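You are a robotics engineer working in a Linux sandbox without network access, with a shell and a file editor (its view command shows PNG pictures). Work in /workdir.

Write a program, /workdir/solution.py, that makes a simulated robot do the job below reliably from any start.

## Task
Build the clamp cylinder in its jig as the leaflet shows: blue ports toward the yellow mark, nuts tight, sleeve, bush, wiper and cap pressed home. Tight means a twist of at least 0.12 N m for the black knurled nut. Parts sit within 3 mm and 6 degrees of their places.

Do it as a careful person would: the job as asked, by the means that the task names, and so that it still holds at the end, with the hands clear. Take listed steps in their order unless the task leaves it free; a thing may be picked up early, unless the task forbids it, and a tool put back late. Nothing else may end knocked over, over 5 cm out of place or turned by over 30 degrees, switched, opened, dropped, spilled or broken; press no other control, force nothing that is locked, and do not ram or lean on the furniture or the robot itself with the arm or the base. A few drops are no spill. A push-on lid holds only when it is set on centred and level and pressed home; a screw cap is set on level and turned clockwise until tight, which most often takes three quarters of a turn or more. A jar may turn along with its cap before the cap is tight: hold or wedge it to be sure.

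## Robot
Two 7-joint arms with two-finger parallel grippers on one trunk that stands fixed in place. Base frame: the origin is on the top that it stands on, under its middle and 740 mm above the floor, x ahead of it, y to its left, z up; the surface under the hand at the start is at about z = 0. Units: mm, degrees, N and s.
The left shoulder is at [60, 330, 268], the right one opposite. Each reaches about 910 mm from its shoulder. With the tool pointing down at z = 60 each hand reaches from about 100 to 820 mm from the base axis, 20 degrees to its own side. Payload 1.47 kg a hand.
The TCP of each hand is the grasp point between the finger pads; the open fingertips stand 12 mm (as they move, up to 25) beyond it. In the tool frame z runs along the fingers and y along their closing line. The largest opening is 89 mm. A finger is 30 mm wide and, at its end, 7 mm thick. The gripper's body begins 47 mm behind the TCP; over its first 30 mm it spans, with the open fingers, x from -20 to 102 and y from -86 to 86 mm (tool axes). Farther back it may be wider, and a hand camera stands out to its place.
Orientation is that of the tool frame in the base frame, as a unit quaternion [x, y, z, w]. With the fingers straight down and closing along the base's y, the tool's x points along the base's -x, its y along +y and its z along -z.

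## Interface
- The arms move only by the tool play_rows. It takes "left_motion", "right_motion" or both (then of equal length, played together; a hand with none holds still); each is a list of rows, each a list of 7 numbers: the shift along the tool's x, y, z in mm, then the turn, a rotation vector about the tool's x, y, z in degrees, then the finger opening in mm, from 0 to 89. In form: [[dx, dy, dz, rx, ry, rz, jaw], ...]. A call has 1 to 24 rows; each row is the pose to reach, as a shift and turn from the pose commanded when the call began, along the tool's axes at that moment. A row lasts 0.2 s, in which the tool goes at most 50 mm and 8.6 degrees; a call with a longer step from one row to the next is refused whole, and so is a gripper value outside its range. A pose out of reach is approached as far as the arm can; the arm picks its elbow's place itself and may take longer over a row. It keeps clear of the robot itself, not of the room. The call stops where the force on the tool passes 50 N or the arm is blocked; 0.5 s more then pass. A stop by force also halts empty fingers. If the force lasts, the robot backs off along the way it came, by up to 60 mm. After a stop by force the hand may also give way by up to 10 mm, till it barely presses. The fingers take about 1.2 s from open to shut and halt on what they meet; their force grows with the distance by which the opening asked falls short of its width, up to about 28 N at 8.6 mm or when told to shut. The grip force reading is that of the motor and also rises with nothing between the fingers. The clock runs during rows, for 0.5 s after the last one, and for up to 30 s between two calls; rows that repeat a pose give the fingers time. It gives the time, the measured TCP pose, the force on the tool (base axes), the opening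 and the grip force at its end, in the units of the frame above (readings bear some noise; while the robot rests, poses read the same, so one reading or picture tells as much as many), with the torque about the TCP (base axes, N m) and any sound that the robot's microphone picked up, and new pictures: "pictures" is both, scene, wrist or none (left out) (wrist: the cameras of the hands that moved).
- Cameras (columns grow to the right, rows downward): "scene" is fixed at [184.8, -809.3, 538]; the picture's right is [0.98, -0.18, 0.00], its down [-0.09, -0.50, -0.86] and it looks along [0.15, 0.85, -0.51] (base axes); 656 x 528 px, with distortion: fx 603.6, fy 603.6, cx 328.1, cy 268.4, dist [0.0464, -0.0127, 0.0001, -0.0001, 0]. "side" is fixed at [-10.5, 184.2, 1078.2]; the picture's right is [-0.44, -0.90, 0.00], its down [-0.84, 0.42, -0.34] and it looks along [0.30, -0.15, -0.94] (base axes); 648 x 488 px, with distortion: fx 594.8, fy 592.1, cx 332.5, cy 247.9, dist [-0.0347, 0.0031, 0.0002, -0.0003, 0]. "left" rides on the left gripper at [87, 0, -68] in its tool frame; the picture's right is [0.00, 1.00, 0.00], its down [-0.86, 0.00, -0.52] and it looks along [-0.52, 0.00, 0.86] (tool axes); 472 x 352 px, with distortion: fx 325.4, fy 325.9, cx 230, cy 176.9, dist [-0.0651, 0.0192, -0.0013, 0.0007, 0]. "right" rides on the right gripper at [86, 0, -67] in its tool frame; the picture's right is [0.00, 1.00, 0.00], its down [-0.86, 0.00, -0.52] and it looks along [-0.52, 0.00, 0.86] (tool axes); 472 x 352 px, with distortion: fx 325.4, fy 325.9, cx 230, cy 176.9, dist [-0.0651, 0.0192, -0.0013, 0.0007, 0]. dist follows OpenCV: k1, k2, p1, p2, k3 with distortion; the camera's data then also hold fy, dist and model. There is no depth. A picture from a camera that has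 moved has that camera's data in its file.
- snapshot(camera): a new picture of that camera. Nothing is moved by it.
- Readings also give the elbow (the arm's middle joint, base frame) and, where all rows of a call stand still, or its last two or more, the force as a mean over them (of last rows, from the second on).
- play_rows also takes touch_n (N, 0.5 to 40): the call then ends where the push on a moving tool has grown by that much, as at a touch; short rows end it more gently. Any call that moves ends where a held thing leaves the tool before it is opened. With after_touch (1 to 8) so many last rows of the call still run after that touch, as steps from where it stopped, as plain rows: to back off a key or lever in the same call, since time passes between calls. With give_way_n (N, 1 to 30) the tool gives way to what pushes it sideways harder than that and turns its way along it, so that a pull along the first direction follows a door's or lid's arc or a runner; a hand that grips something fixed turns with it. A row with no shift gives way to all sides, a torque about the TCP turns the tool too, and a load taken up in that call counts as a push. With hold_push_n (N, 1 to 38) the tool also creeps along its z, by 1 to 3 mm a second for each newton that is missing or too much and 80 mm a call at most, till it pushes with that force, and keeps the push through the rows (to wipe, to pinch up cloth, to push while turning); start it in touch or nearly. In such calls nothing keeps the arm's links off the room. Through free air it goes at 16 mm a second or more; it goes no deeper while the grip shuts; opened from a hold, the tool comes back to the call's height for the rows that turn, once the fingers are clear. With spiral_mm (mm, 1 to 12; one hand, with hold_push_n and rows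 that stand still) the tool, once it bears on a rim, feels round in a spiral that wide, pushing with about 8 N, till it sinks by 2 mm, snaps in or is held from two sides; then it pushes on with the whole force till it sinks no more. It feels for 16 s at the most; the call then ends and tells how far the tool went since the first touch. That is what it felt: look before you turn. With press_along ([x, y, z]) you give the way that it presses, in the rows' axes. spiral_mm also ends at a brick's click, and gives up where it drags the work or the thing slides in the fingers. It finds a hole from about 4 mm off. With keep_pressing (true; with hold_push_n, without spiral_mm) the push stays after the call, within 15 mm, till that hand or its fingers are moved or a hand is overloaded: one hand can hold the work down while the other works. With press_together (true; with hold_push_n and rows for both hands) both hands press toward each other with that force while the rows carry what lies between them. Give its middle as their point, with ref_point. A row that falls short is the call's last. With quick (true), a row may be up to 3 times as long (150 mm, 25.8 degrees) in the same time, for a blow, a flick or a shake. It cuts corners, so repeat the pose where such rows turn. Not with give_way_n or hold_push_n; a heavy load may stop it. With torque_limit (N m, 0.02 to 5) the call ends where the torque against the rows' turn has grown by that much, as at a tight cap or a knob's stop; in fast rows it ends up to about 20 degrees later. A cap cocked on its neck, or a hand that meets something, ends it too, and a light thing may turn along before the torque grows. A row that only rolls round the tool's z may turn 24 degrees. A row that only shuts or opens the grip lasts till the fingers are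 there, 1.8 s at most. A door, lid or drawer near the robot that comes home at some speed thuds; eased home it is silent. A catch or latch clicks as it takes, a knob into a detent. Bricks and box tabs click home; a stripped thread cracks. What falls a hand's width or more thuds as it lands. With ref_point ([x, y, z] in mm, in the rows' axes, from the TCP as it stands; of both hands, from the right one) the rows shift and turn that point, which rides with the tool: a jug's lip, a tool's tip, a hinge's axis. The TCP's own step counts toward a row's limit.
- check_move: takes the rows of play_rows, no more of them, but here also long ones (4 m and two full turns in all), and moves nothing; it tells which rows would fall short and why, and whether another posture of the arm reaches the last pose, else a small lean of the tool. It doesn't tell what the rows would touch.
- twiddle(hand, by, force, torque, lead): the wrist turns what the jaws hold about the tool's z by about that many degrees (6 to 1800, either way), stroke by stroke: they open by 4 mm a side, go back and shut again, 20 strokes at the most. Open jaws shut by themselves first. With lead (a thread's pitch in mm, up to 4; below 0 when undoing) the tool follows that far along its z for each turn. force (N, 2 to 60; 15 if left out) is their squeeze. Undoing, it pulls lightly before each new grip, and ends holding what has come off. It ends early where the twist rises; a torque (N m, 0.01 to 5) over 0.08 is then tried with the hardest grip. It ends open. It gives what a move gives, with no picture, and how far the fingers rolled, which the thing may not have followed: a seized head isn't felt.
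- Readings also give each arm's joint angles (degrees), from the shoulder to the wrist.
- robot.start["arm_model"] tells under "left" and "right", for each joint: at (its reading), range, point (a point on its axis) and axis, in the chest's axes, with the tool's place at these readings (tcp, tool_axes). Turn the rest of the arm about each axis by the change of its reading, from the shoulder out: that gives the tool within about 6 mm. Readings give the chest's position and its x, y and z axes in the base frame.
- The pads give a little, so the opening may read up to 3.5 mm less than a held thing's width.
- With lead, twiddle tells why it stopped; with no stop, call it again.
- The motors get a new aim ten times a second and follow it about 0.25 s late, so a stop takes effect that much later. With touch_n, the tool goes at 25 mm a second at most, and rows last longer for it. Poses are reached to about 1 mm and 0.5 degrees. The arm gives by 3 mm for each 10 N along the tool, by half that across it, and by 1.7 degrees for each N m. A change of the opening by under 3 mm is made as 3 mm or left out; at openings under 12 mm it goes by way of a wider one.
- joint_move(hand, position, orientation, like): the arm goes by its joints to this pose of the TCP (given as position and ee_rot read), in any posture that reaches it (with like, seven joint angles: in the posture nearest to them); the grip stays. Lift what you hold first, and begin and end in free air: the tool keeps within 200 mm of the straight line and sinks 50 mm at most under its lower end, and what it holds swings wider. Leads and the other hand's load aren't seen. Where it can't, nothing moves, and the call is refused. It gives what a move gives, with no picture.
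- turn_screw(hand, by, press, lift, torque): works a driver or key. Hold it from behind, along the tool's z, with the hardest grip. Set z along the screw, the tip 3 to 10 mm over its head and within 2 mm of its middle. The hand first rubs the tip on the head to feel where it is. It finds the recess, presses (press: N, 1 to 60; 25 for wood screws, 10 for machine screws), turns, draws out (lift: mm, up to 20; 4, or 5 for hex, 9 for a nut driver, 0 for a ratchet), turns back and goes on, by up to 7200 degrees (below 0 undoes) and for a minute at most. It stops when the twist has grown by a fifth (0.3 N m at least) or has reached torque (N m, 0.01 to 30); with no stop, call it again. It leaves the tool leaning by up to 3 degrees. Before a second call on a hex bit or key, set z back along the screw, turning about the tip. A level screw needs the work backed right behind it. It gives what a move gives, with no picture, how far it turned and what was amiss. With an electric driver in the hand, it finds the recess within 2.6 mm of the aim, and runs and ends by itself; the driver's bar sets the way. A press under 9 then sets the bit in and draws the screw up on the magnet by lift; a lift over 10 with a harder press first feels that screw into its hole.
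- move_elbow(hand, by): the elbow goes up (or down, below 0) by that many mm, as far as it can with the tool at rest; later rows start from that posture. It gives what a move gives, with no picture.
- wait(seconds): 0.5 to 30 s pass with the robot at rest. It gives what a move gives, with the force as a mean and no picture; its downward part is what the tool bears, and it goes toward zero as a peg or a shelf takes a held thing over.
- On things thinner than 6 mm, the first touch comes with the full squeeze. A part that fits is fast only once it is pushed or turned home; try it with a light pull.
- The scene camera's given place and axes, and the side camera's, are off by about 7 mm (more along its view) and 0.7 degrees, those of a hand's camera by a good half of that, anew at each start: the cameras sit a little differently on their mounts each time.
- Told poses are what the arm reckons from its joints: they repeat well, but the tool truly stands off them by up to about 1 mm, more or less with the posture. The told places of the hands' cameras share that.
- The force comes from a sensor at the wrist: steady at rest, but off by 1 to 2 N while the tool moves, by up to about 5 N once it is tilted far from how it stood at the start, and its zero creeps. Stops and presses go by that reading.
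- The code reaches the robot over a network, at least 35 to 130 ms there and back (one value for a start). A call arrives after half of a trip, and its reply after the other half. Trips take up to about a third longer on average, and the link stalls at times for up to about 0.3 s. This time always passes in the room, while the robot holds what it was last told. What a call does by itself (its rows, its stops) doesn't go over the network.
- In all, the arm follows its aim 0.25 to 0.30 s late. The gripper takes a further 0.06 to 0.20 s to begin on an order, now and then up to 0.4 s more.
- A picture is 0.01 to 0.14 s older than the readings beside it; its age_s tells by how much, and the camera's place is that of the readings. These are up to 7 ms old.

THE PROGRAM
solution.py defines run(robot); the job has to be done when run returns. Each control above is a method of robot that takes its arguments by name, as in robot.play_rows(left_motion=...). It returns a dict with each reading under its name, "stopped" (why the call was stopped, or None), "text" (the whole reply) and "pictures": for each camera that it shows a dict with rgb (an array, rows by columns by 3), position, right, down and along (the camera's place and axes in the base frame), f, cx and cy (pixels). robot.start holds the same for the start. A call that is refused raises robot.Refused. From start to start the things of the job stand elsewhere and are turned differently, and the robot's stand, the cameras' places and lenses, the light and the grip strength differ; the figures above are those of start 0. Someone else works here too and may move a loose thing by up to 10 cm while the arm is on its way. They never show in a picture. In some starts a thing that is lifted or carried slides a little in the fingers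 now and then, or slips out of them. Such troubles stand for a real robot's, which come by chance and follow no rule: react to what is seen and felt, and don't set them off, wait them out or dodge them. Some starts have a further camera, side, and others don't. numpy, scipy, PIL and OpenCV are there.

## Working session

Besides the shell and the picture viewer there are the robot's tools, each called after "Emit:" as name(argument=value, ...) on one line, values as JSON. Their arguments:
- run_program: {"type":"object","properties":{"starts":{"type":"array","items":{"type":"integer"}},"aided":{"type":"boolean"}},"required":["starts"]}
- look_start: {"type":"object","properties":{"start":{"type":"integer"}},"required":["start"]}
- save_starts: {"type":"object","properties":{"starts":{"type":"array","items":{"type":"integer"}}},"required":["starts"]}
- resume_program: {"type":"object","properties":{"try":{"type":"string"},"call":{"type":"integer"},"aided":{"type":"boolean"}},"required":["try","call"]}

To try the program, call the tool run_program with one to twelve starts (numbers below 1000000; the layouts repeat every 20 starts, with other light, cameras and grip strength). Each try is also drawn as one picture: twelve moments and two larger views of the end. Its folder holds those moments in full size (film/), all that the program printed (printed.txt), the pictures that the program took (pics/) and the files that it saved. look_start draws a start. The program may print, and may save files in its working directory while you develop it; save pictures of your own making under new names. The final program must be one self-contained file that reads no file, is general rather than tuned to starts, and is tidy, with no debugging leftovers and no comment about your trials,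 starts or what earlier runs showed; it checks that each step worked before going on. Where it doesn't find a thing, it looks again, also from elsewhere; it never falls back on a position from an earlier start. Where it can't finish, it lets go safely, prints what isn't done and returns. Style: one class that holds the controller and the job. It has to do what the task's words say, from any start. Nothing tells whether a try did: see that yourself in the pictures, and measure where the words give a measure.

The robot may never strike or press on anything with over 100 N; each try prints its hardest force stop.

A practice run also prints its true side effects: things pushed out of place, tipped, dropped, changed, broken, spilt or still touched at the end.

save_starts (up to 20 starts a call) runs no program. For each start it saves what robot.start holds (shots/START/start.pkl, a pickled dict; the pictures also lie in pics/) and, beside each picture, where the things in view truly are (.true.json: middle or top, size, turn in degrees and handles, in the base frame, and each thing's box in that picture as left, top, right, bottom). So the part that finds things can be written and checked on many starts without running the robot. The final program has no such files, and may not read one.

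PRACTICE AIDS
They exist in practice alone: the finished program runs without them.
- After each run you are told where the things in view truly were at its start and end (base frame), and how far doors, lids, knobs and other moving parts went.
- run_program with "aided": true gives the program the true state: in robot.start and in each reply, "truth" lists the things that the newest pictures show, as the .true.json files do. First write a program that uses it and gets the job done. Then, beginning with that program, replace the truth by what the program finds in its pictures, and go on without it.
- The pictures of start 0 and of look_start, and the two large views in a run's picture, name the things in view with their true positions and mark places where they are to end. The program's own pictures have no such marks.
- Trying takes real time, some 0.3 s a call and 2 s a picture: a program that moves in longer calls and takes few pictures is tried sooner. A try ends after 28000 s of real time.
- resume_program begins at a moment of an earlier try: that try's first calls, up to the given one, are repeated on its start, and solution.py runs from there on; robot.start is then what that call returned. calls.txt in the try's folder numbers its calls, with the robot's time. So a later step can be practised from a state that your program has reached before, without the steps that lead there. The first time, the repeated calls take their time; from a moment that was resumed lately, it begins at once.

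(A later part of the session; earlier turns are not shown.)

```bash
cd /workdir; cat src/10_head.py src/20_geometry.py src/30_camera.py
```

```text
"""Builds the clamp cylinder in its jig, in the order of the leaflet.

Lengths are in mm, angles in degrees, forces in N, all in the robot's base frame.
"""
import itertools
import math
from types import SimpleNamespace

import cv2
import numpy as np
from scipy import ndimage
from scipy.optimize import least_squares
from scipy.spatial.transform import Rotation

HANDS = ("left", "right")
UP = np.array([0.0, 0.0, 1.0])
OPEN = 89.0
WOOD = np.array([165.0, 125.0, 80.0])  # pictures are balanced so that the bench has this colour
CAMERA_PLACE = np.array([87.0, 0.0, -68.0])  # in the tool frame
CAMERA_AIM = np.array([-0.46, 0.0, 0.888])  # a line of sight that passes clear of the fingers

# Contrasts: weights on red, green and blue that rise from outside a shape to inside it.
DARKER, LIGHTER, GREYER = (-0.33, -0.33, -0.33), (0.33, 0.33, 0.33), (-0.485, 0.0, 1.0)

JIG_TOP = 10.0
TRAY_TOP = 18.0


class Record(SimpleNamespace):
    """Named values, compared by identity."""

    __eq__, __ne__, __hash__ = object.__eq__, object.__ne__, object.__hash__


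# ---------------------------------------------------------------- geometry

def wrap(angle, period=360.0):
    return (angle + period / 2) % period - period / 2


def unit(vector):
    return np.asarray(vector, float) / np.linalg.norm(vector, axis=-1, keepdims=True)


def heading(angle):
    return np.array([math.cos(math.radians(angle)), math.sin(math.radians(angle)), 0.0])


def bearing(vector):
    return math.degrees(math.atan2(vector[1], vector[0]))


def turn_z(angle):
    return Rotation.from_euler("z", angle, degrees=True).as_matrix()


def at_height(point, z):
    return np.array([point[0], point[1], z], float)


def apart(a, b):
    """Distance between two points, seen from above."""
    return math.hypot(a[0] - b[0], a[1] - b[1])


def tool_axes(yaw, lean=0.0):
    """Tool frame with the camera facing `yaw`; a positive lean raises the camera."""
    return turn_z(yaw) @ Rotation.from_euler("y", 180 + lean, degrees=True).as_matrix()


def finger_reach(opening):
    """How far the fingertips stand beyond the TCP: they swing on 55 mm links."""
    return math.sqrt(55.0 ** 2 - ((opening - 18.0) / 2) ** 2) - 29.7


def box(xs, ys, zs):
    return np.array([[x, y, z] for x in xs for y in ys for z in zs], float)


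def circle(radius, z=0.0, count=48):
    angles = np.arange(count) * 2 * np.pi / count
    return np.c_[radius * np.cos(angles), radius * np.sin(angles), np.full(count, z)]


def cylinder(radius, low, high, count=48):
    return np.vstack([circle(radius, low, count), circle(radius, high, count)])


# ---------------------------------------------------------------- arm kinematics

def forward_kinematics(arm, angles):
    """Joint places, joint axes, TCP and tool axes for each row of joint angles."""
    turn, shift = np.tile(np.eye(3), (len(angles), 1, 1)), np.tile(arm.chest, (len(angles), 1))
    places, axes = [], []
    for k, (point, axis) in enumerate(zip(arm.point, arm.axis)):
        places.append(turn @ point + shift)
        axes.append(turn @ axis)
        step = Rotation.from_rotvec(np.outer(angles[:, k] - arm.at[k], axis), degrees=True)
        turn = turn @ step.as_matrix()
        shift = places[-1] - turn @ point
    return np.stack(places, 1), np.stack(axes, 1), turn @ arm.tcp + shift, turn @ arm.tool


def posture_cost(arm, angles):
    """Cost and its gradient: the elbow likes to be up, and every joint off its stops."""
    weights = np.array([0, 0, 1, 0, 0.3, 0, 0.1]) / 90.0 ** 2
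    low = np.maximum(arm.range[:, 0] + 25 - angles, 0) / 15
    high = np.maximum(angles - arm.range[:, 1] + 25, 0) / 15
    cost = (weights * angles ** 2 + low ** 2 + high ** 2).sum(1)
    return cost, 2 * weights * angles + 2 * (high - low) / 15


def inverse_kinematics(arm, positions, frames, seeds=None):
    """Joint angles for each pose, their cost (inf where out of reach) and the joints' places."""
    if seeds is None:
        sense = arm.axis[0, 2]
        out = positions - 200 * frames[:, :, 2] - arm.point[0]
        azimuth = np.degrees(np.arctan2(out[:, 1], out[:, 0]))
        yaw = np.degrees(np.arctan2(-frames[:, 0, 1], frames[:, 1, 1]))
        seeds = np.tile([0.0, 5, 0, 110, 0, 70, 0], (len(positions), 1))
        seeds[:, 0] = sense * azimuth
        seeds[:, 6] = np.clip(wrap(sense * (azimuth - yaw) - 180), -160, 160)
    angles = np.array(seeds, float)
    for step in range(41):
        places, axes, tcp, tool = forward_kinematics(arm, angles)
        twist = Rotation.from_matrix(frames @ tool.transpose(0, 2, 1)).as_rotvec()
        error = np.c_[(positions - tcp) / 250, twist]
        if step == 40:
            break
        jacobian = np.concatenate([np.cross(axes, tcp[:, None] - places) / 250, axes], 2)
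        normal = jacobian.transpose(0, 2, 1) @ jacobian + 2e-3 * np.eye(6)
        drift = np.clip(-posture_cost(arm, angles)[1] * (8.0 if step < 32 else 0.0), -0.15, 0.15)
        wanted = error - np.einsum("nji,nj->ni", jacobian, drift)
        change = np.degrees(drift + (jacobian @ np.linalg.solve(normal, wanted[..., None]))[..., 0])
        change *= np.minimum(1, 20 / (np.abs(change).max(1, keepdims=True) + 1e-9))
        angles = np.clip(angles + change, arm.range[:, 0] + 3, arm.range[:, 1] - 3)
    cost = np.where(np.linalg.norm(error, axis=1) < 0.004, posture_cost(arm, angles)[0], np.inf)
    return angles, cost, places


# ---------------------------------------------------------------- cameras

def make_view(picture, camera):
    left, _, right = np.linalg.svd([picture["right"], picture["down"], picture["along"]])
    origin, axes = np.array(picture["position"], float), left @ right
    return Record(camera=camera, image=picture["rgb"].astype(np.float32), origin=origin, axes=axes,
                  told_origin=origin, told_axes=axes,
                  focal=np.array([picture["f"], picture.get("fy", picture["f"])]),
                  centre=np.array([picture["cx"], picture["cy"]]),
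                  distortion=np.array(picture.get("dist", np.zeros(5)), float))


def remount(view, mount):
    """Corrects a view by its camera's mounting error: a shift, and a turn in mm at 200 mm."""
    view.origin = view.told_origin + mount[:3] @ view.told_axes
    view.axes = Rotation.from_rotvec(mount[3:6] / 200).as_matrix() @ view.told_axes


def project(view, points):
    local = (np.asarray(points, float) - view.origin) @ view.axes.T
    depth = np.maximum(local[..., 2], 1e-3)
    x, y = np.clip(local[..., 0] / depth, -1.5, 1.5), np.clip(local[..., 1] / depth, -1.5, 1.5)
    k1, k2, p1, p2, k3 = view.distortion
    r = x * x + y * y
    gain = 1 + r * (k1 + r * (k2 + r * k3))
    bent = [x * gain + 2 * p1 * x * y + p2 * (r + 2 * x * x),
            y * gain + p1 * (r + 2 * y * y) + 2 * p2 * x * y]
    return np.stack(bent, -1) * view.focal + view.centre


def back_project(view, pixels, z):
    """The points at height z that the pixels show."""
    plain = (np.asarray(pixels, float).reshape(-1, 1, 2) - view.centre) / view.focal
    plain = cv2.undistortPoints(plain, np.eye(3), view.distortion).reshape(-1, 2)
    rays = np.c_[plain, np.ones(len(plain))] @ view.axes
    return view.origin + rays * ((z - view.origin[2]) / np.minimum(rays[:, 2], -1e-3))[:, None]


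def in_picture(view, pixels, margin=3):
    size = np.array(view.image.shape[1::-1])
    return np.all((pixels > margin) & (pixels < size - 1 - margin), axis=-1)


def sample(image, pixels):
    flat = pixels.reshape(-1, 2).astype(np.float32)
    flat = np.pad(flat, ((0, -len(flat) % 256 or 256), (0, 0))).reshape(-1, 256, 2)
    values = cv2.remap(image, flat, None, cv2.INTER_LINEAR, borderMode=cv2.BORDER_REPLICATE)
    values = values.reshape(-1, *image.shape[2:])[:pixels.size // 2]
    return values.reshape(pixels.shape[:-1] + image.shape[2:])


def tones(colours):
    """Redness, blueness and lightness as log ratios; the bench has about 0.27, -0.43 and 0."""
    r, g, b = np.moveaxis(np.log(np.maximum(colours, 0) + 4), -1, 0)
    return r - g, b - g, np.log(np.maximum(colours, 0).max(-1) + 4) - math.log(WOOD[0] + 4)


def bench_colour(view):
    """The bench's colour as this camera sees it, or None where it hardly shows."""
    grid = box(np.arange(50, 750, 10), np.arange(-700, 700, 10), [0])
    pixels = project(view, grid)
    colours = sample(view.image, pixels[in_picture(view, pixels)])
    red, blue, _ = tones(colours)
    wooden = (red > 0.1) & (red < 0.6) & (blue > -0.8) & (blue < -0.2) & (red - blue > 0.5)
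    return np.median(colours[wooden], axis=0) if wooden.sum() > 100 else None


def ramp(value, start, end):
    return np.clip((value - start) / (end - start), 0, 1)


def likeness(colours, name):
    """How well colours fit a colour's name, from 0 to 1."""
    red, blue, light = tones(colours)
    neutral = ramp(blue - red, -0.48, -0.28) * ramp(blue - red, 0.3, 0.12) * ramp(red, -0.2, -0.1)
    return {
        "wood": lambda: ramp(blue - red, -0.35, -0.48) * ramp(red, 0.45, 0.36) * ramp(blue, -0.62, -0.5),
        "grey": lambda: neutral * ramp(light, -1.05, -0.8),
        "white": lambda: neutral * ramp(light, -0.25, 0),
        "dark": lambda: ramp(light, -0.7, -1.05) * ramp(np.abs(red) + np.abs(blue), 0.55, 0.35),
        "shadow": lambda: ramp(light, -0.45, -0.9),
        "blue": lambda: ramp(blue, 0.05, 0.25) * ramp(red, 0.1, -0.1),
        "green": lambda: ramp(red, -0.1, -0.3) * ramp(blue, 0, -0.2),
        "brass": lambda: ramp(blue, -0.5, -0.7) * ramp(red, 0.48, 0.36),
        "bronze": lambda: ramp(red, 0.33, 0.48) * ramp(blue, -0.22, -0.36),
        "red": lambda: ramp(red, 0.6, 0.85) * ramp(blue, -0.4, -0.28),
        "yellow": lambda: ramp(blue, -0.7, -0.9) * ramp(np.abs(red - 0.22), 0.33, 0.23) * (light > -0.9),
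        "maroon": lambda: ramp(np.abs(red - 0.62), 0.42, 0.32) * (blue > -0.25) * (np.abs(light + 0.75) < 0.65),
        "cream": lambda: ramp(red, 0.3, 0.2) * ramp(light, -0.6, -0.4),
    }[name]().astype(np.float32)


def blobs(mask, least):
    """The pixels of each connected patch of a mask."""
    count, labels, stats, _ = cv2.connectedComponentsWithStats(mask.astype(np.uint8))
    found = []
    for k in range(1, count):
        left, top, width, height, area = stats[k]
        if area >= least:
            rows, columns = np.nonzero(labels[top:top + height, left:left + width] == k)
            found.append(np.c_[columns + left, rows + top].astype(float))
    return found


# ---------------------------------------------------------------- fitting shapes to edges

def outline(view, corners, gap=3.0):
    """Points along the silhouette of a convex body, with their outward normals in the picture.

    Each point is given as (corner, next corner, share of the way between them).
    """
    pixels = project(view, corners)
    first = cv2.convexHull(pixels.astype(np.float32), returnPoints=False).ravel()
    second = np.roll(first, -1)
    sides = pixels[second] - pixels[first]
    lengths = np.linalg.norm(sides, axis=1) + 1e-9
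    ends = np.r_[0, np.cumsum(lengths)]
    along = np.arange(gap / 2, ends[-1], gap)
    side = np.searchsorted(ends, along) - 1
    normals = np.c_[sides[:, 1], -sides[:, 0]] / lengths[:, None]
    normals *= np.sign(np.sum(normals * (pixels[first] - pixels.mean(0))))
    return first[side], second[side], (along - ends[side]) / lengths[side], normals[side]


def find_edges(view, pixels, normals, contrast, reach):
    """Offset and strength of the best edge along each normal.

    `contrast` weighs the colour inside against that outside; None takes any change.
    """
    steps = np.arange(-reach - 1.5, reach + 1.6, 0.5)
    profile = sample(view.image, pixels[:, None] + steps[:, None] * normals[:, None])
    change = (profile[:, :-4] + profile[:, 1:-3] - profile[:, 3:-1] - profile[:, 4:]) / 2
    change = np.linalg.norm(change, axis=2) / 1.7 if contrast is None else change @ np.array(contrast)
    steps = steps[2:-2]
    best = np.argmax((change * (1 - 0.4 * (steps / reach) ** 2))[:, 1:-1], axis=1) + 1
    before, peak, after = (change[np.arange(len(best)), best + k] for k in (-1, 0, 1))
    fine = np.clip(0.5 * (before - after) / np.minimum(before - 2 * peak + after, -1e-6), -1, 1)
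    is_peak = (peak >= before - 1) & (peak >= after - 1)
    return steps[best] + 0.5 * fine, np.where(is_peak, peak, 0)


def match_edges(view, bodies, reach, least=8.0, gap=2.5, ignore_fingers=True):
    """Pairs the outlines of (corners, contrast) bodies with the picture's edges near them."""
    columns, base, seen = [], 0, 0
    for corners, contrast in bodies:
        first, second, share, normals = outline(view, corners, gap)
        pixels = project(view, corners[first] + share[:, None] * (corners[second] - corners[first]))
        visible = in_picture(view, pixels)
        if ignore_fingers:
            visible &= sample(view.blocked, pixels) == 0
        offsets, strengths = find_edges(view, pixels, normals, contrast, reach)
        keep = visible & (strengths > least)
        columns.append([a[keep] for a in (first + base, second + base, share, normals,
                                          pixels + offsets[:, None] * normals, strengths)])
        base, seen = base + len(corners), seen + visible.sum()
    first, second, share, normals, targets, strengths = map(np.concatenate, zip(*columns))
    return Record(first=first, second=second, share=share[:, None], normals=normals, targets=targets,
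                  strengths=strengths, seen=seen)


def edge_errors(view, bodies, match):
    corners = np.vstack([corners for corners, _ in bodies])
    points = corners[match.first] + match.share * (corners[match.second] - corners[match.first])
    return np.sum((project(view, points) - match.targets) * match.normals, axis=1)


def placed(bodies, position, axes):
    return [(corners @ axes.T + position, contrast) for corners, contrast in bodies]


def soften(errors, scale):
    """Errors whose squares add up to a loss that gives little weight to outliers."""
    return np.sign(errors) * scale * np.sqrt(np.log1p((errors / scale) ** 2))


# ---------------------------------------------------------------- the fingers in a hand's pictures

def finger_bodies(opening):
    """The fingers' silhouettes in the tool frame."""
    pad, tip = opening / 2, finger_reach(opening)
    corners = np.array([[-13.4, pad, tip - 22], [-13.4, pad, tip - 2.9], [13.4, pad, tip - 2.9],
                        [15, pad + 1.8, tip - 2], [15, pad + 8.2, tip - 2], [15, pad + 8.2, tip - 11]])
    return [(corners * [1, side, 1], DARKER) for side in (-1, 1)]


def finger_mask(view):
    """Where the fingers hide the scene."""
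    mask = np.zeros(view.image.shape[:2], np.uint8)
    if view.camera in HANDS:
        pad, tip = view.opening / 2, finger_reach(view.opening)
        finger = np.vstack([box((-15.5, 16), (pad - 1, pad + 8.5), [tip + 0.5]),
                            box((-15.5, 16), (pad - 1, pad + 15), [tip - 30]),
                            box((-15.5, 16), (pad - 3, pad + 30), [tip - 60])])
        for side in (-1, 1):
            pixels = project(view, finger * [1, side, 1] @ view.tool[1].T + view.tool[0])
            cv2.fillConvexPoly(mask, cv2.convexHull(pixels.round().astype(np.int32)), 255)
    return mask


def in_tool_frame(view):
    """The same view with the tool as its frame."""
    position, axes = view.tool
    return Record(**{**vars(view), "origin": axes.T @ (view.origin - position), "axes": view.axes @ axes,
                     "told_origin": CAMERA_PLACE, "told_axes": view.told_axes @ axes,
                     "tool": (np.zeros(3), np.eye(3))})
```

```bash
cd /workdir; cat src/35_fit.py src/40_jig.py; sed -n 1,200p src/45_parts.py
```

```text
def fit(views, bodies, position, axes, spread, reaches=(6, 3, 2), least=8.0):
    """The pose at which the bodies' outlines best match the pictures' edges.

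    `spread` tells how far the guess may be off: along x, y and z, and in turns about them.
    """
    spread = np.maximum(np.array(spread, float), 1e-3)

    def pose(x):
        return position + x[:3], Rotation.from_rotvec(x[3:], degrees=True).as_matrix() @ axes

    def errors(x, matches, scale):
        shape = placed(bodies, *pose(x * spread))
        return np.concatenate([soften(edge_errors(view, shape, match), scale)
                               for view, match in zip(views, matches)] + [x])

    x = np.zeros(6)
    for reach in reaches:
        matches = [match_edges(view, placed(bodies, *pose(x * spread)), reach, least) for view in views]
        x = least_squares(errors, x, args=(matches, max(0.5, reach / 5)), max_nfev=6).x
    shape = placed(bodies, *pose(x * spread))
    close = sum(np.sum(np.abs(edge_errors(view, shape, match)) < 0.9) for view, match in zip(views, matches))
    seen = sum(match.seen for match in matches)
    position, axes = pose(x * spread)
    return Record(position=position, axes=axes, match=close / (seen + 5), seen=seen,
                  tilt=math.degrees(math.acos(np.clip(axes[2, 2], -1, 1))))


def turned(*profile, count=40):
    """A convex body of revolution from (radius, height) pairs."""
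    return np.vstack([circle(radius, z, count) for radius, z in profile])


# ---------------------------------------------------------------- the jig

def jig_bodies():
    """Convex pieces of the jig round its middle, the label toward -x, each with its contrast."""
    bodies = [(box((-75, 60), (-70, 70), (0, JIG_TOP)), DARKER),
              (box((-70.5, -48.5), (-35, 35), (JIG_TOP, JIG_TOP + 0.2)), (0.4, 0.6, 0))]
    profile = ((29.6, JIG_TOP), (40, JIG_TOP), (40, 22), (31.5, 22), (29.6, 17))
    for quarter in range(4):
        for side in (-18.1, 18.1):
            block = np.array([[x, side + y, z] for x, z in profile for y in (-6.6, 6.6)])
            bodies.append((block @ turn_z(90 * quarter).T, (0, 0.6, 0.4)))
    return bodies


def jig_likeness(view, middle, yaw):
    """The share of the jig's colour pattern that a view shows at this place."""
    blocks = np.array([body[body[:, 2] == 22].mean(0) for body, _ in jig_bodies()[2:]])
    plate = np.vstack([box((-60, -25, 0, 25), (-60, 60), [JIG_TOP]), box([52], (-30, 0, 30), [JIG_TOP]),
                       box((-12, 0, 12), (-12, 0, 12), [JIG_TOP])])
    label = box((-67.5, -51.5), (-30, -15, 0, 15, 30), [JIG_TOP])
    shares = []
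    for points, colour in ((blocks, "cream"), (plate, "maroon"), (label, "yellow")):
        pixels = project(view, points @ turn_z(yaw).T + at_height(middle, 0))
        shares.append(np.mean(likeness(sample(view.image, pixels), colour) * in_picture(view, pixels)))
    return 0.3 * shares[0] + 0.5 * shares[1] + 0.2 * shares[2]


def spot_jig(view):
    """(likeness, middle, yaw) of the best match of the jig in a view, found from its label."""
    best = (0.0, None, None)
    yellow = cv2.morphologyEx(likeness(view.image, "yellow"), cv2.MORPH_CLOSE, np.ones((3, 3), np.uint8))
    for pixels in blobs(yellow > 0.5, 25):
        points = back_project(view, pixels, JIG_TOP)[:, :2]
        centre, size, angle = cv2.minAreaRect(points.astype(np.float32))
        if not (45 < max(size) < 90 and 12 < min(size) < 40 and np.hypot(*centre) < 1000):
            continue
        across = angle + (90 if size[0] > size[1] else 0)
        for yaw in across + np.array([-4, 0, 4, 176, 180, 184]):
            middle = at_height(centre, 0) + 59.5 * heading(yaw)
            best = max(best, (jig_likeness(view, middle, yaw), middle, wrap(yaw)), key=lambda b: b[0])
    return best


def jig_edges(view, jig):
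    """The jig's edges in one view, found round its rough place; None where it hardly shows."""
    tops = np.vstack([box((32.5, 39), (side - 5, side, side + 5), [22]) @ turn_z(90 * quarter).T
                      for quarter in range(4) for side in (-18.1, 18.1)])
    middles = jig.middle + box(np.arange(-20, 21, 2), np.arange(-20, 21, 2), [0])
    guesses = []
    for yaw in jig.yaw + np.arange(-6, 7, 2):
        green = sample(view.image, project(view, middles[:, None] + tops @ turn_z(yaw).T))[..., 1].mean(1)
        guesses.append((green.max(), middles[green.argmax()], yaw))
    _, middle, yaw = max(guesses, key=lambda guess: guess[0])
    if jig_likeness(view, middle, yaw) < 0.6:
        return None
    found = fit([view], jig_bodies(), middle, turn_z(yaw), (3, 3, 8, 1, 1, 2), (5, 3, 2), 12)
    if found.match < 0.45:
        return None
    return match_edges(view, placed(jig_bodies(), found.position, found.axes), 2, 12)


def calibrate(views, jig):
    """A hand camera's mounting error and the jig's place, from the edges of the jig and the fingers."""
    hand_views = [in_tool_frame(view) for view in views[:6]]
    sightings = [(view, jig_edges(view, jig)) for view in views]
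    jig_views = [view for view, edges in sightings if edges]
    if len(jig_views) < 2:
        raise Unfinished("the jig could not be measured")
    fingers, pieces = finger_bodies(views[0].opening), jig_bodies()
    guess = np.r_[np.zeros(6), jig.middle[:2], jig.yaw, np.zeros(3 * len(jig_views))]
    spread = np.r_[5, 5, 8, 1.5, 1.5, 1.5, 20, 20, 20, np.full(3 * len(jig_views), 0.5)]

    def arrange(x):
        for view in hand_views + jig_views:
            remount(view, x)
        for view, stray in zip(jig_views, x[9:].reshape(-1, 3)):
            view.origin = view.origin + stray
        bodies = placed(pieces, at_height(x[6:8], 0), turn_z(x[8]))
        return [(view, bodies) for view in jig_views] + [(view, fingers) for view in hand_views]

    def errors(x, matches, scale):
        edges = [soften(edge_errors(view, bodies, match), scale) * 12 / math.sqrt(len(match.first) + 20)
                 for (view, bodies), match in zip(arrange(x), matches)]
        return np.concatenate(edges + [(x - guess) / spread])

    jig_matches = [edges for _, edges in sightings if edges]
    x = least_squares(errors, guess, args=(jig_matches, 10.0), max_nfev=8).x
    for reach in (16, 8, 4, 2, 2):
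        arrange(x)
        matches = [match_edges(view, fingers, reach, 20, ignore_fingers=False) for view in hand_views]
        x = least_squares(errors, x, args=(jig_matches + matches, max(0.4, reach / 6)), max_nfev=8).x
    for view in views:
        remount(view, x)
    return x[:6], at_height(x[6:8], 0), x[8]


# ---------------------------------------------------------------- what the things look like
#
# A kind of thing has its origin in its middle and its z along its axis, upward as it is built in.
#   solids:  upright prisms (x, y, half width, rounding, low, high) that hold it
#   upright: (convex corners, contrast) of the outlines that it shows while it stands upright
#   tipped:  the same for any other way to lie
#   pattern: (colour, height, area, weight) layers that it shows from above, for each way to lie

def annulus(inner, outer):
    return lambda x, y: (np.hypot(x, y) >= inner) & (np.hypot(x, y) <= outer)


def border(half_x, half_y, inner, outer, x0=0.0):
    """The band between two distances from a rectangle's edge; negative ones lie inside it."""
    def area(x, y):
        out = np.maximum(np.abs(x - x0) - half_x, np.abs(y) - half_y)
        return (out >= inner) & (out <= outer)
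    return area


def at_tie_rods(x, y):
    return np.hypot(np.abs(x) - 22, np.abs(y) - 22) < 3


def square(z, half=29.0, chamfer=3.0):
    return np.vstack([box((-half, half), (chamfer - half, half - chamfer), [z]),
                      box((chamfer - half, half - chamfer), (-half, half), [z])])


def make_kind(height, solids, upright, tipped, patterns, count=1, period=0, on_bar=False):
    def centred(shapes):
        return [(corners - UP * height / 2, contrast) for corners, contrast in shapes]
    return Record(height=height, radius=max(half + rounding for _, _, half, rounding, _, _ in solids),
                  solids=solids, upright=centred(upright), tipped=centred(tipped), patterns=patterns,
                  count=count, period=period, on_bar=on_bar)


def ring_kind(colour, contrast, radius, bore, profile, count=1):
    height = profile[-1][1]
    pattern = [(colour, height + 6, annulus(bore + 0.5, radius - 0.5), 1),
               (colour, height + 6, annulus(radius + 3, radius + 7), -1),
               (colour, height + 6, annulus(0, max(bore - 3, 2)), -0.4)]
    body = [(turned(*profile), contrast)]
    return make_kind(height, [(0, 0, 0, radius, 0, height)], body, body, {"upright": pattern}, count, on_bar=True)


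def plug_kind(colour, contrast, profile, bore, count=1):
    radius, height = max(r for r, _ in profile), profile[-1][1]
    pattern = [(colour, 0.7 * height, annulus(bore, radius), 1),
               (colour, 0.7 * height, annulus(radius + 6, radius + 10), -1)]
    body, hole = [(turned(*profile), contrast)], [(circle(bore, height), DARKER)] if bore else []
    return make_kind(height, [(0, 0, 0, radius, 0, height)], body + hole, body, {"either": pattern}, count)


TIE_RODS = np.array([[22.0, 22, 0], [-22, -22, 0], [22, -22, 0], [-22, 22, 0]])
PARTS = {
    "end cover": make_kind(
        117, [(0, 0, 26, 3, 0, 20), (0, 0, 0, 20, 20, 29)] + [(x, y, 0, 3, 20, 117) for x, y, _ in TIE_RODS],
        [(square(20), GREYER), (circle(20, 28), None), (circle(8.7, 28), DARKER)]
        + [(circle(2.2, 117, 12) + at, GREYER) for at in TIE_RODS], [],
        {"upright": [("grey", 20, border(29, 29, -8, -2), 0.5), ("grey", 28, annulus(10, 19), 0.5),
                     ("grey", 20, border(29, 29, 4, 10), -0.8), ("shadow", 27, at_tie_rods, -0.5)]}, period=90),
    "rod cover": make_kind(
        27, [(0, 0, 26, 3, 0, 27)],
        [(square(27), GREYER), (circle(9.2, 27), DARKER)]
        + [(circle(3.7, 27, 16) + at, DARKER) for at in TIE_RODS], [],
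        {"upright": [("grey", 27, border(29, 29, -16, -2), 0.8), ("grey", 27, border(29, 29, 4, 10), -0.8),
                     ("shadow", 27, at_tie_rods, 0.4)]}, period=90),
    "barrel": make_kind(
        56, [(0, 0, 0, 23.5, 0, 56)], [(circle(23.5, 56), GREYER), (circle(20.8, 56), DARKER)], [],
        {"upright": [("grey", 56, annulus(20.5, 23.5), 1.2), ("grey", 56, annulus(27, 31), -0.6),
                     ("grey", 56, annulus(0, 17), -0.6)]}),
    "blue seal": ring_kind("blue", (-0.7, 0, 0.7), 19.5, 10.5, [(19, 0), (19.4, 3), (19, 6)]),
    "white ring": ring_kind("white", (0, 0.3, 0.7), 19.5, 10.5, [(19.4, 6)]),
    "gasket": ring_kind("dark", DARKER, 26, 20.5, [(25.8, 0), (26, 2), (25.8, 4)], count=2),
    "piston plate": ring_kind("dark", DARKER, 19, 6.5, [(18.6, 0), (18.6, 6)]),
    "wiper": ring_kind("green", (-0.6, 1, -0.4), 11.5, 6, [(9, 0), (11.4, 4.5), (11.4, 6.5), (10, 8)]),
    "piston rod": make_kind(
        127, [(0, 0, 0, 19.5, 12, 17), (0, 0, 0, 10, 0, 29), (0, 0, 0, 6, 29, 127)],
        [(circle(18.8, 17), GREYER), (circle(4.2, 127), GREYER)],
        [(turned((19, 13), (19, 17)), None), (turned((5, 116), (5, 126), (4, 127)), None),
         (turned((6, 35), (6, 113)), None)],
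        {"upright": [("grey", 17, annulus(12, 18.5), 0.7), ("grey", 127, annulus(0, 4), 0.5),
                     ("grey", 17, annulus(23, 28), -0.7), ("grey", 127, annulus(11, 16), -0.3)],
         "lying": [("grey", 17, border(50, 3, -9, 0, 10), 0.8), ("grey", 17, border(3, 14, -9, 0, -47), 0.4),
                   ("grey", 17, border(56, 6, 4, 10, 7), -0.8)]}),
    "bush": plug_kind("bronze", (0.8, -0.8, -0.2), [(9, 0), (13, 12), (13, 23)], 6.5),
    "cap": plug_kind("red", (0.5, -1, 0.3), [(7.8, 0), (7.8, 17), (6.8, 18)], 0),
    "sleeve": plug_kind("brass", (0.1, 0.2, -1), [(9.7, 0), (10.1, 1), (10.1, 13), (9.7, 14)], 6.8),
    "nut": plug_kind("dark", DARKER, [(7.2, 0), (7.8, 0.7), (7.8, 19.3), (7.2, 20)], 0, count=4),
}

# The trays: half sizes, the socket (x, y, radius), and the bars and pegs (x, y, half x, half y, top).
BAR_TOP = 26.0
TRAYS = (((85, 135), (42.5, 95, 8.5),
          [(x, y, 6, half, BAR_TOP) for x, y, half in
           ((-42.5, 95, 22), (-42.5, 5, 28), (42.5, 5, 28), (-42.5, -87, 22), (42.5, -87, 22))]),
         ((105, 65), (-25, 30, 10),
          [(25, 30, 6, 15, BAR_TOP)] + [(x, -30, 2.5, 2.5, 30) for x in (-75, -25, 25, 75)]))
LEAFLET = np.vstack([box((-6, 150), (-228, 228), [0]), box((115, 150), (-228, 228), [280])])


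# ---------------------------------------------------------------- solids

def prism(middle, yaw, half_x, half_y, rounding, low, high):
    """An upright solid over a rounded rectangle, as a row of numbers."""
    return [middle[0], middle[1], yaw, half_x, half_y, rounding, low, high]


def solids_of(part):
    """The prisms that hold a part as it lies."""
    kind, found = PARTS[part.name], []
    for x, y, half, rounding, low, high in kind.solids:
        ends = part.position + (np.array([[x, y, low], [x, y, high]]) - UP * kind.height / 2) @ part.axes.T
        if abs(part.axes[2, 2]) > 0.8:
            found.append(prism(ends.mean(0), bearing(part.axes[:, 0]), half, half, rounding, *sorted(ends[:, 2])))
        else:
            found.append(prism(ends.mean(0), bearing(part.axes[:, 2]), apart(*ends) / 2, half + rounding, 0,
                               ends[:, 2].min() - rounding, ends[:, 2].max() + rounding))
    return found


def distances(points, solids):
    """How far each point lies outside each prism as seen from above; negative within."""
    x, y, yaw, half_x, half_y, rounding = np.array(solids, np.float32).reshape(-1, 8).T[:6]
    cos, sin = np.cos(np.radians(yaw)), np.sin(np.radians(yaw))
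    dx, dy = points[..., :1].astype(np.float32) - x, points[..., 1:2].astype(np.float32) - y
    out_x, out_y = np.abs(dx * cos + dy * sin) - half_x, np.abs(dy * cos - dx * sin) - half_y
    return (np.hypot(np.maximum(out_x, 0), np.maximum(out_y, 0)) + np.minimum(np.maximum(out_x, out_y), 0)
            - rounding)


def ground_under(points, floors):
    return np.max((distances(points, floors) < 0) * np.array(floors)[:, 7], axis=-1)


def hide(views, corners):
    """Marks what a convex body covers in the views as of no further use."""
    for view in views:
        if np.any((corners - view.origin) @ view.axes[2] > 20):
            cv2.fillConvexPoly(view.blocked, cv2.convexHull(project(view, corners).round().astype(np.int32)), 255)


def hide_solids(views, solids, margin=2.0):
    for x, y, yaw, half_x, half_y, rounding, low, high in solids:
        corners = box((-half_x, half_x), (-half_y, half_y), (low, high)) @ turn_z(yaw).T + [x, y, 0]
        hide(views, (corners[:, None] + circle(rounding + margin, 0, 16)).reshape(-1, 3))


def copies(views):
    """The same views, with masks of their own."""
    return [Record(**{**vars(view), "blocked": view.blocked.copy()}) for view in views]


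# ---------------------------------------------------------------- finding things

class Plan:
    """Several views laid over one another, as seen from above at some height over the ground."""

    def __init__(self, views, low, high, cell, floors=None):
        self.views, self.cell = views, cell
        self.size = 4 * np.ceil((np.array(high) - low) / (4 * cell)).astype(int)
        self.points = box(*(start + cell * np.arange(n) for start, n in zip(low, self.size)), [0])
        self.points = self.points.reshape(*self.size, 3)
        self.shades, self.layers = {}, {}
        if floors:
            self.points[..., 2] = ground_under(self.points, floors)

    def layer(self, colour, z):
        """How much of a colour each cell shows at that height; 0 where no view covers it."""
        if (colour, z) not in self.layers:
            coarse = cv2.resize(self.points, None, fx=0.25, fy=0.25) + UP * z
            total = np.zeros((*self.size, 2), np.float32)
            for k, view in enumerate(self.views):
                pixels = project(view, coarse)
                rows, columns = np.nonzero(in_picture(view, pixels, 0))
                if len(rows) == 0:
                    continue
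                if (colour, k) not in self.shades:
                    self.shades[colour, k] = likeness(cv2.GaussianBlur(view.image, (3, 3), 0.6), colour)
                cells = np.s_[rows.min():rows.max() + 1, columns.min():columns.max() + 1]
                weight = (unit(view.origin - coarse[cells])[..., 2] ** 3 * 300 / (view.origin[2] - z)) ** 2
                pixels, weight = (cv2.resize(a.astype(np.float32), None, fx=4, fy=4) for a in (pixels[cells], weight))
                free = (view.blocked == 0).astype(np.float32)
                seen = cv2.remap(cv2.merge([self.shades[colour, k] * free, free]), pixels, None, cv2.INTER_LINEAR)
                total[tuple(slice(4 * c.start, 4 * c.stop) for c in cells)] += seen * weight[..., None]
            self.layers[colour, z] = total[..., 0] / np.maximum(total[..., 1], 1e-3)
        return self.layers[colour, z]

    def scores(self, pattern, yaw, reach):
        """How well a pattern, which spreads that far, fits at each cell."""
        steps = self.cell * np.arange(-math.ceil(reach / self.cell), math.ceil(reach / self.cell) + 1)
        fine = (steps[:, None] + self.cell * np.array([-0.25, 0.25])).ravel()
        along = heading(yaw)
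        x, y = along[0] * fine[:, None] + along[1] * fine, along[0] * fine - along[1] * fine[:, None]
        kernels = {}
        for colour, z, area, weight in pattern:
            kernel = area(x, y).reshape(len(steps), 2, len(steps), 2).mean((1, 3), np.float32)
            kernels[colour, z] = kernels.get((colour, z), 0) + kernel * weight / kernel.sum()
        return sum(cv2.filter2D(self.layer(*key), -1, kernel, borderType=cv2.BORDER_CONSTANT)
```

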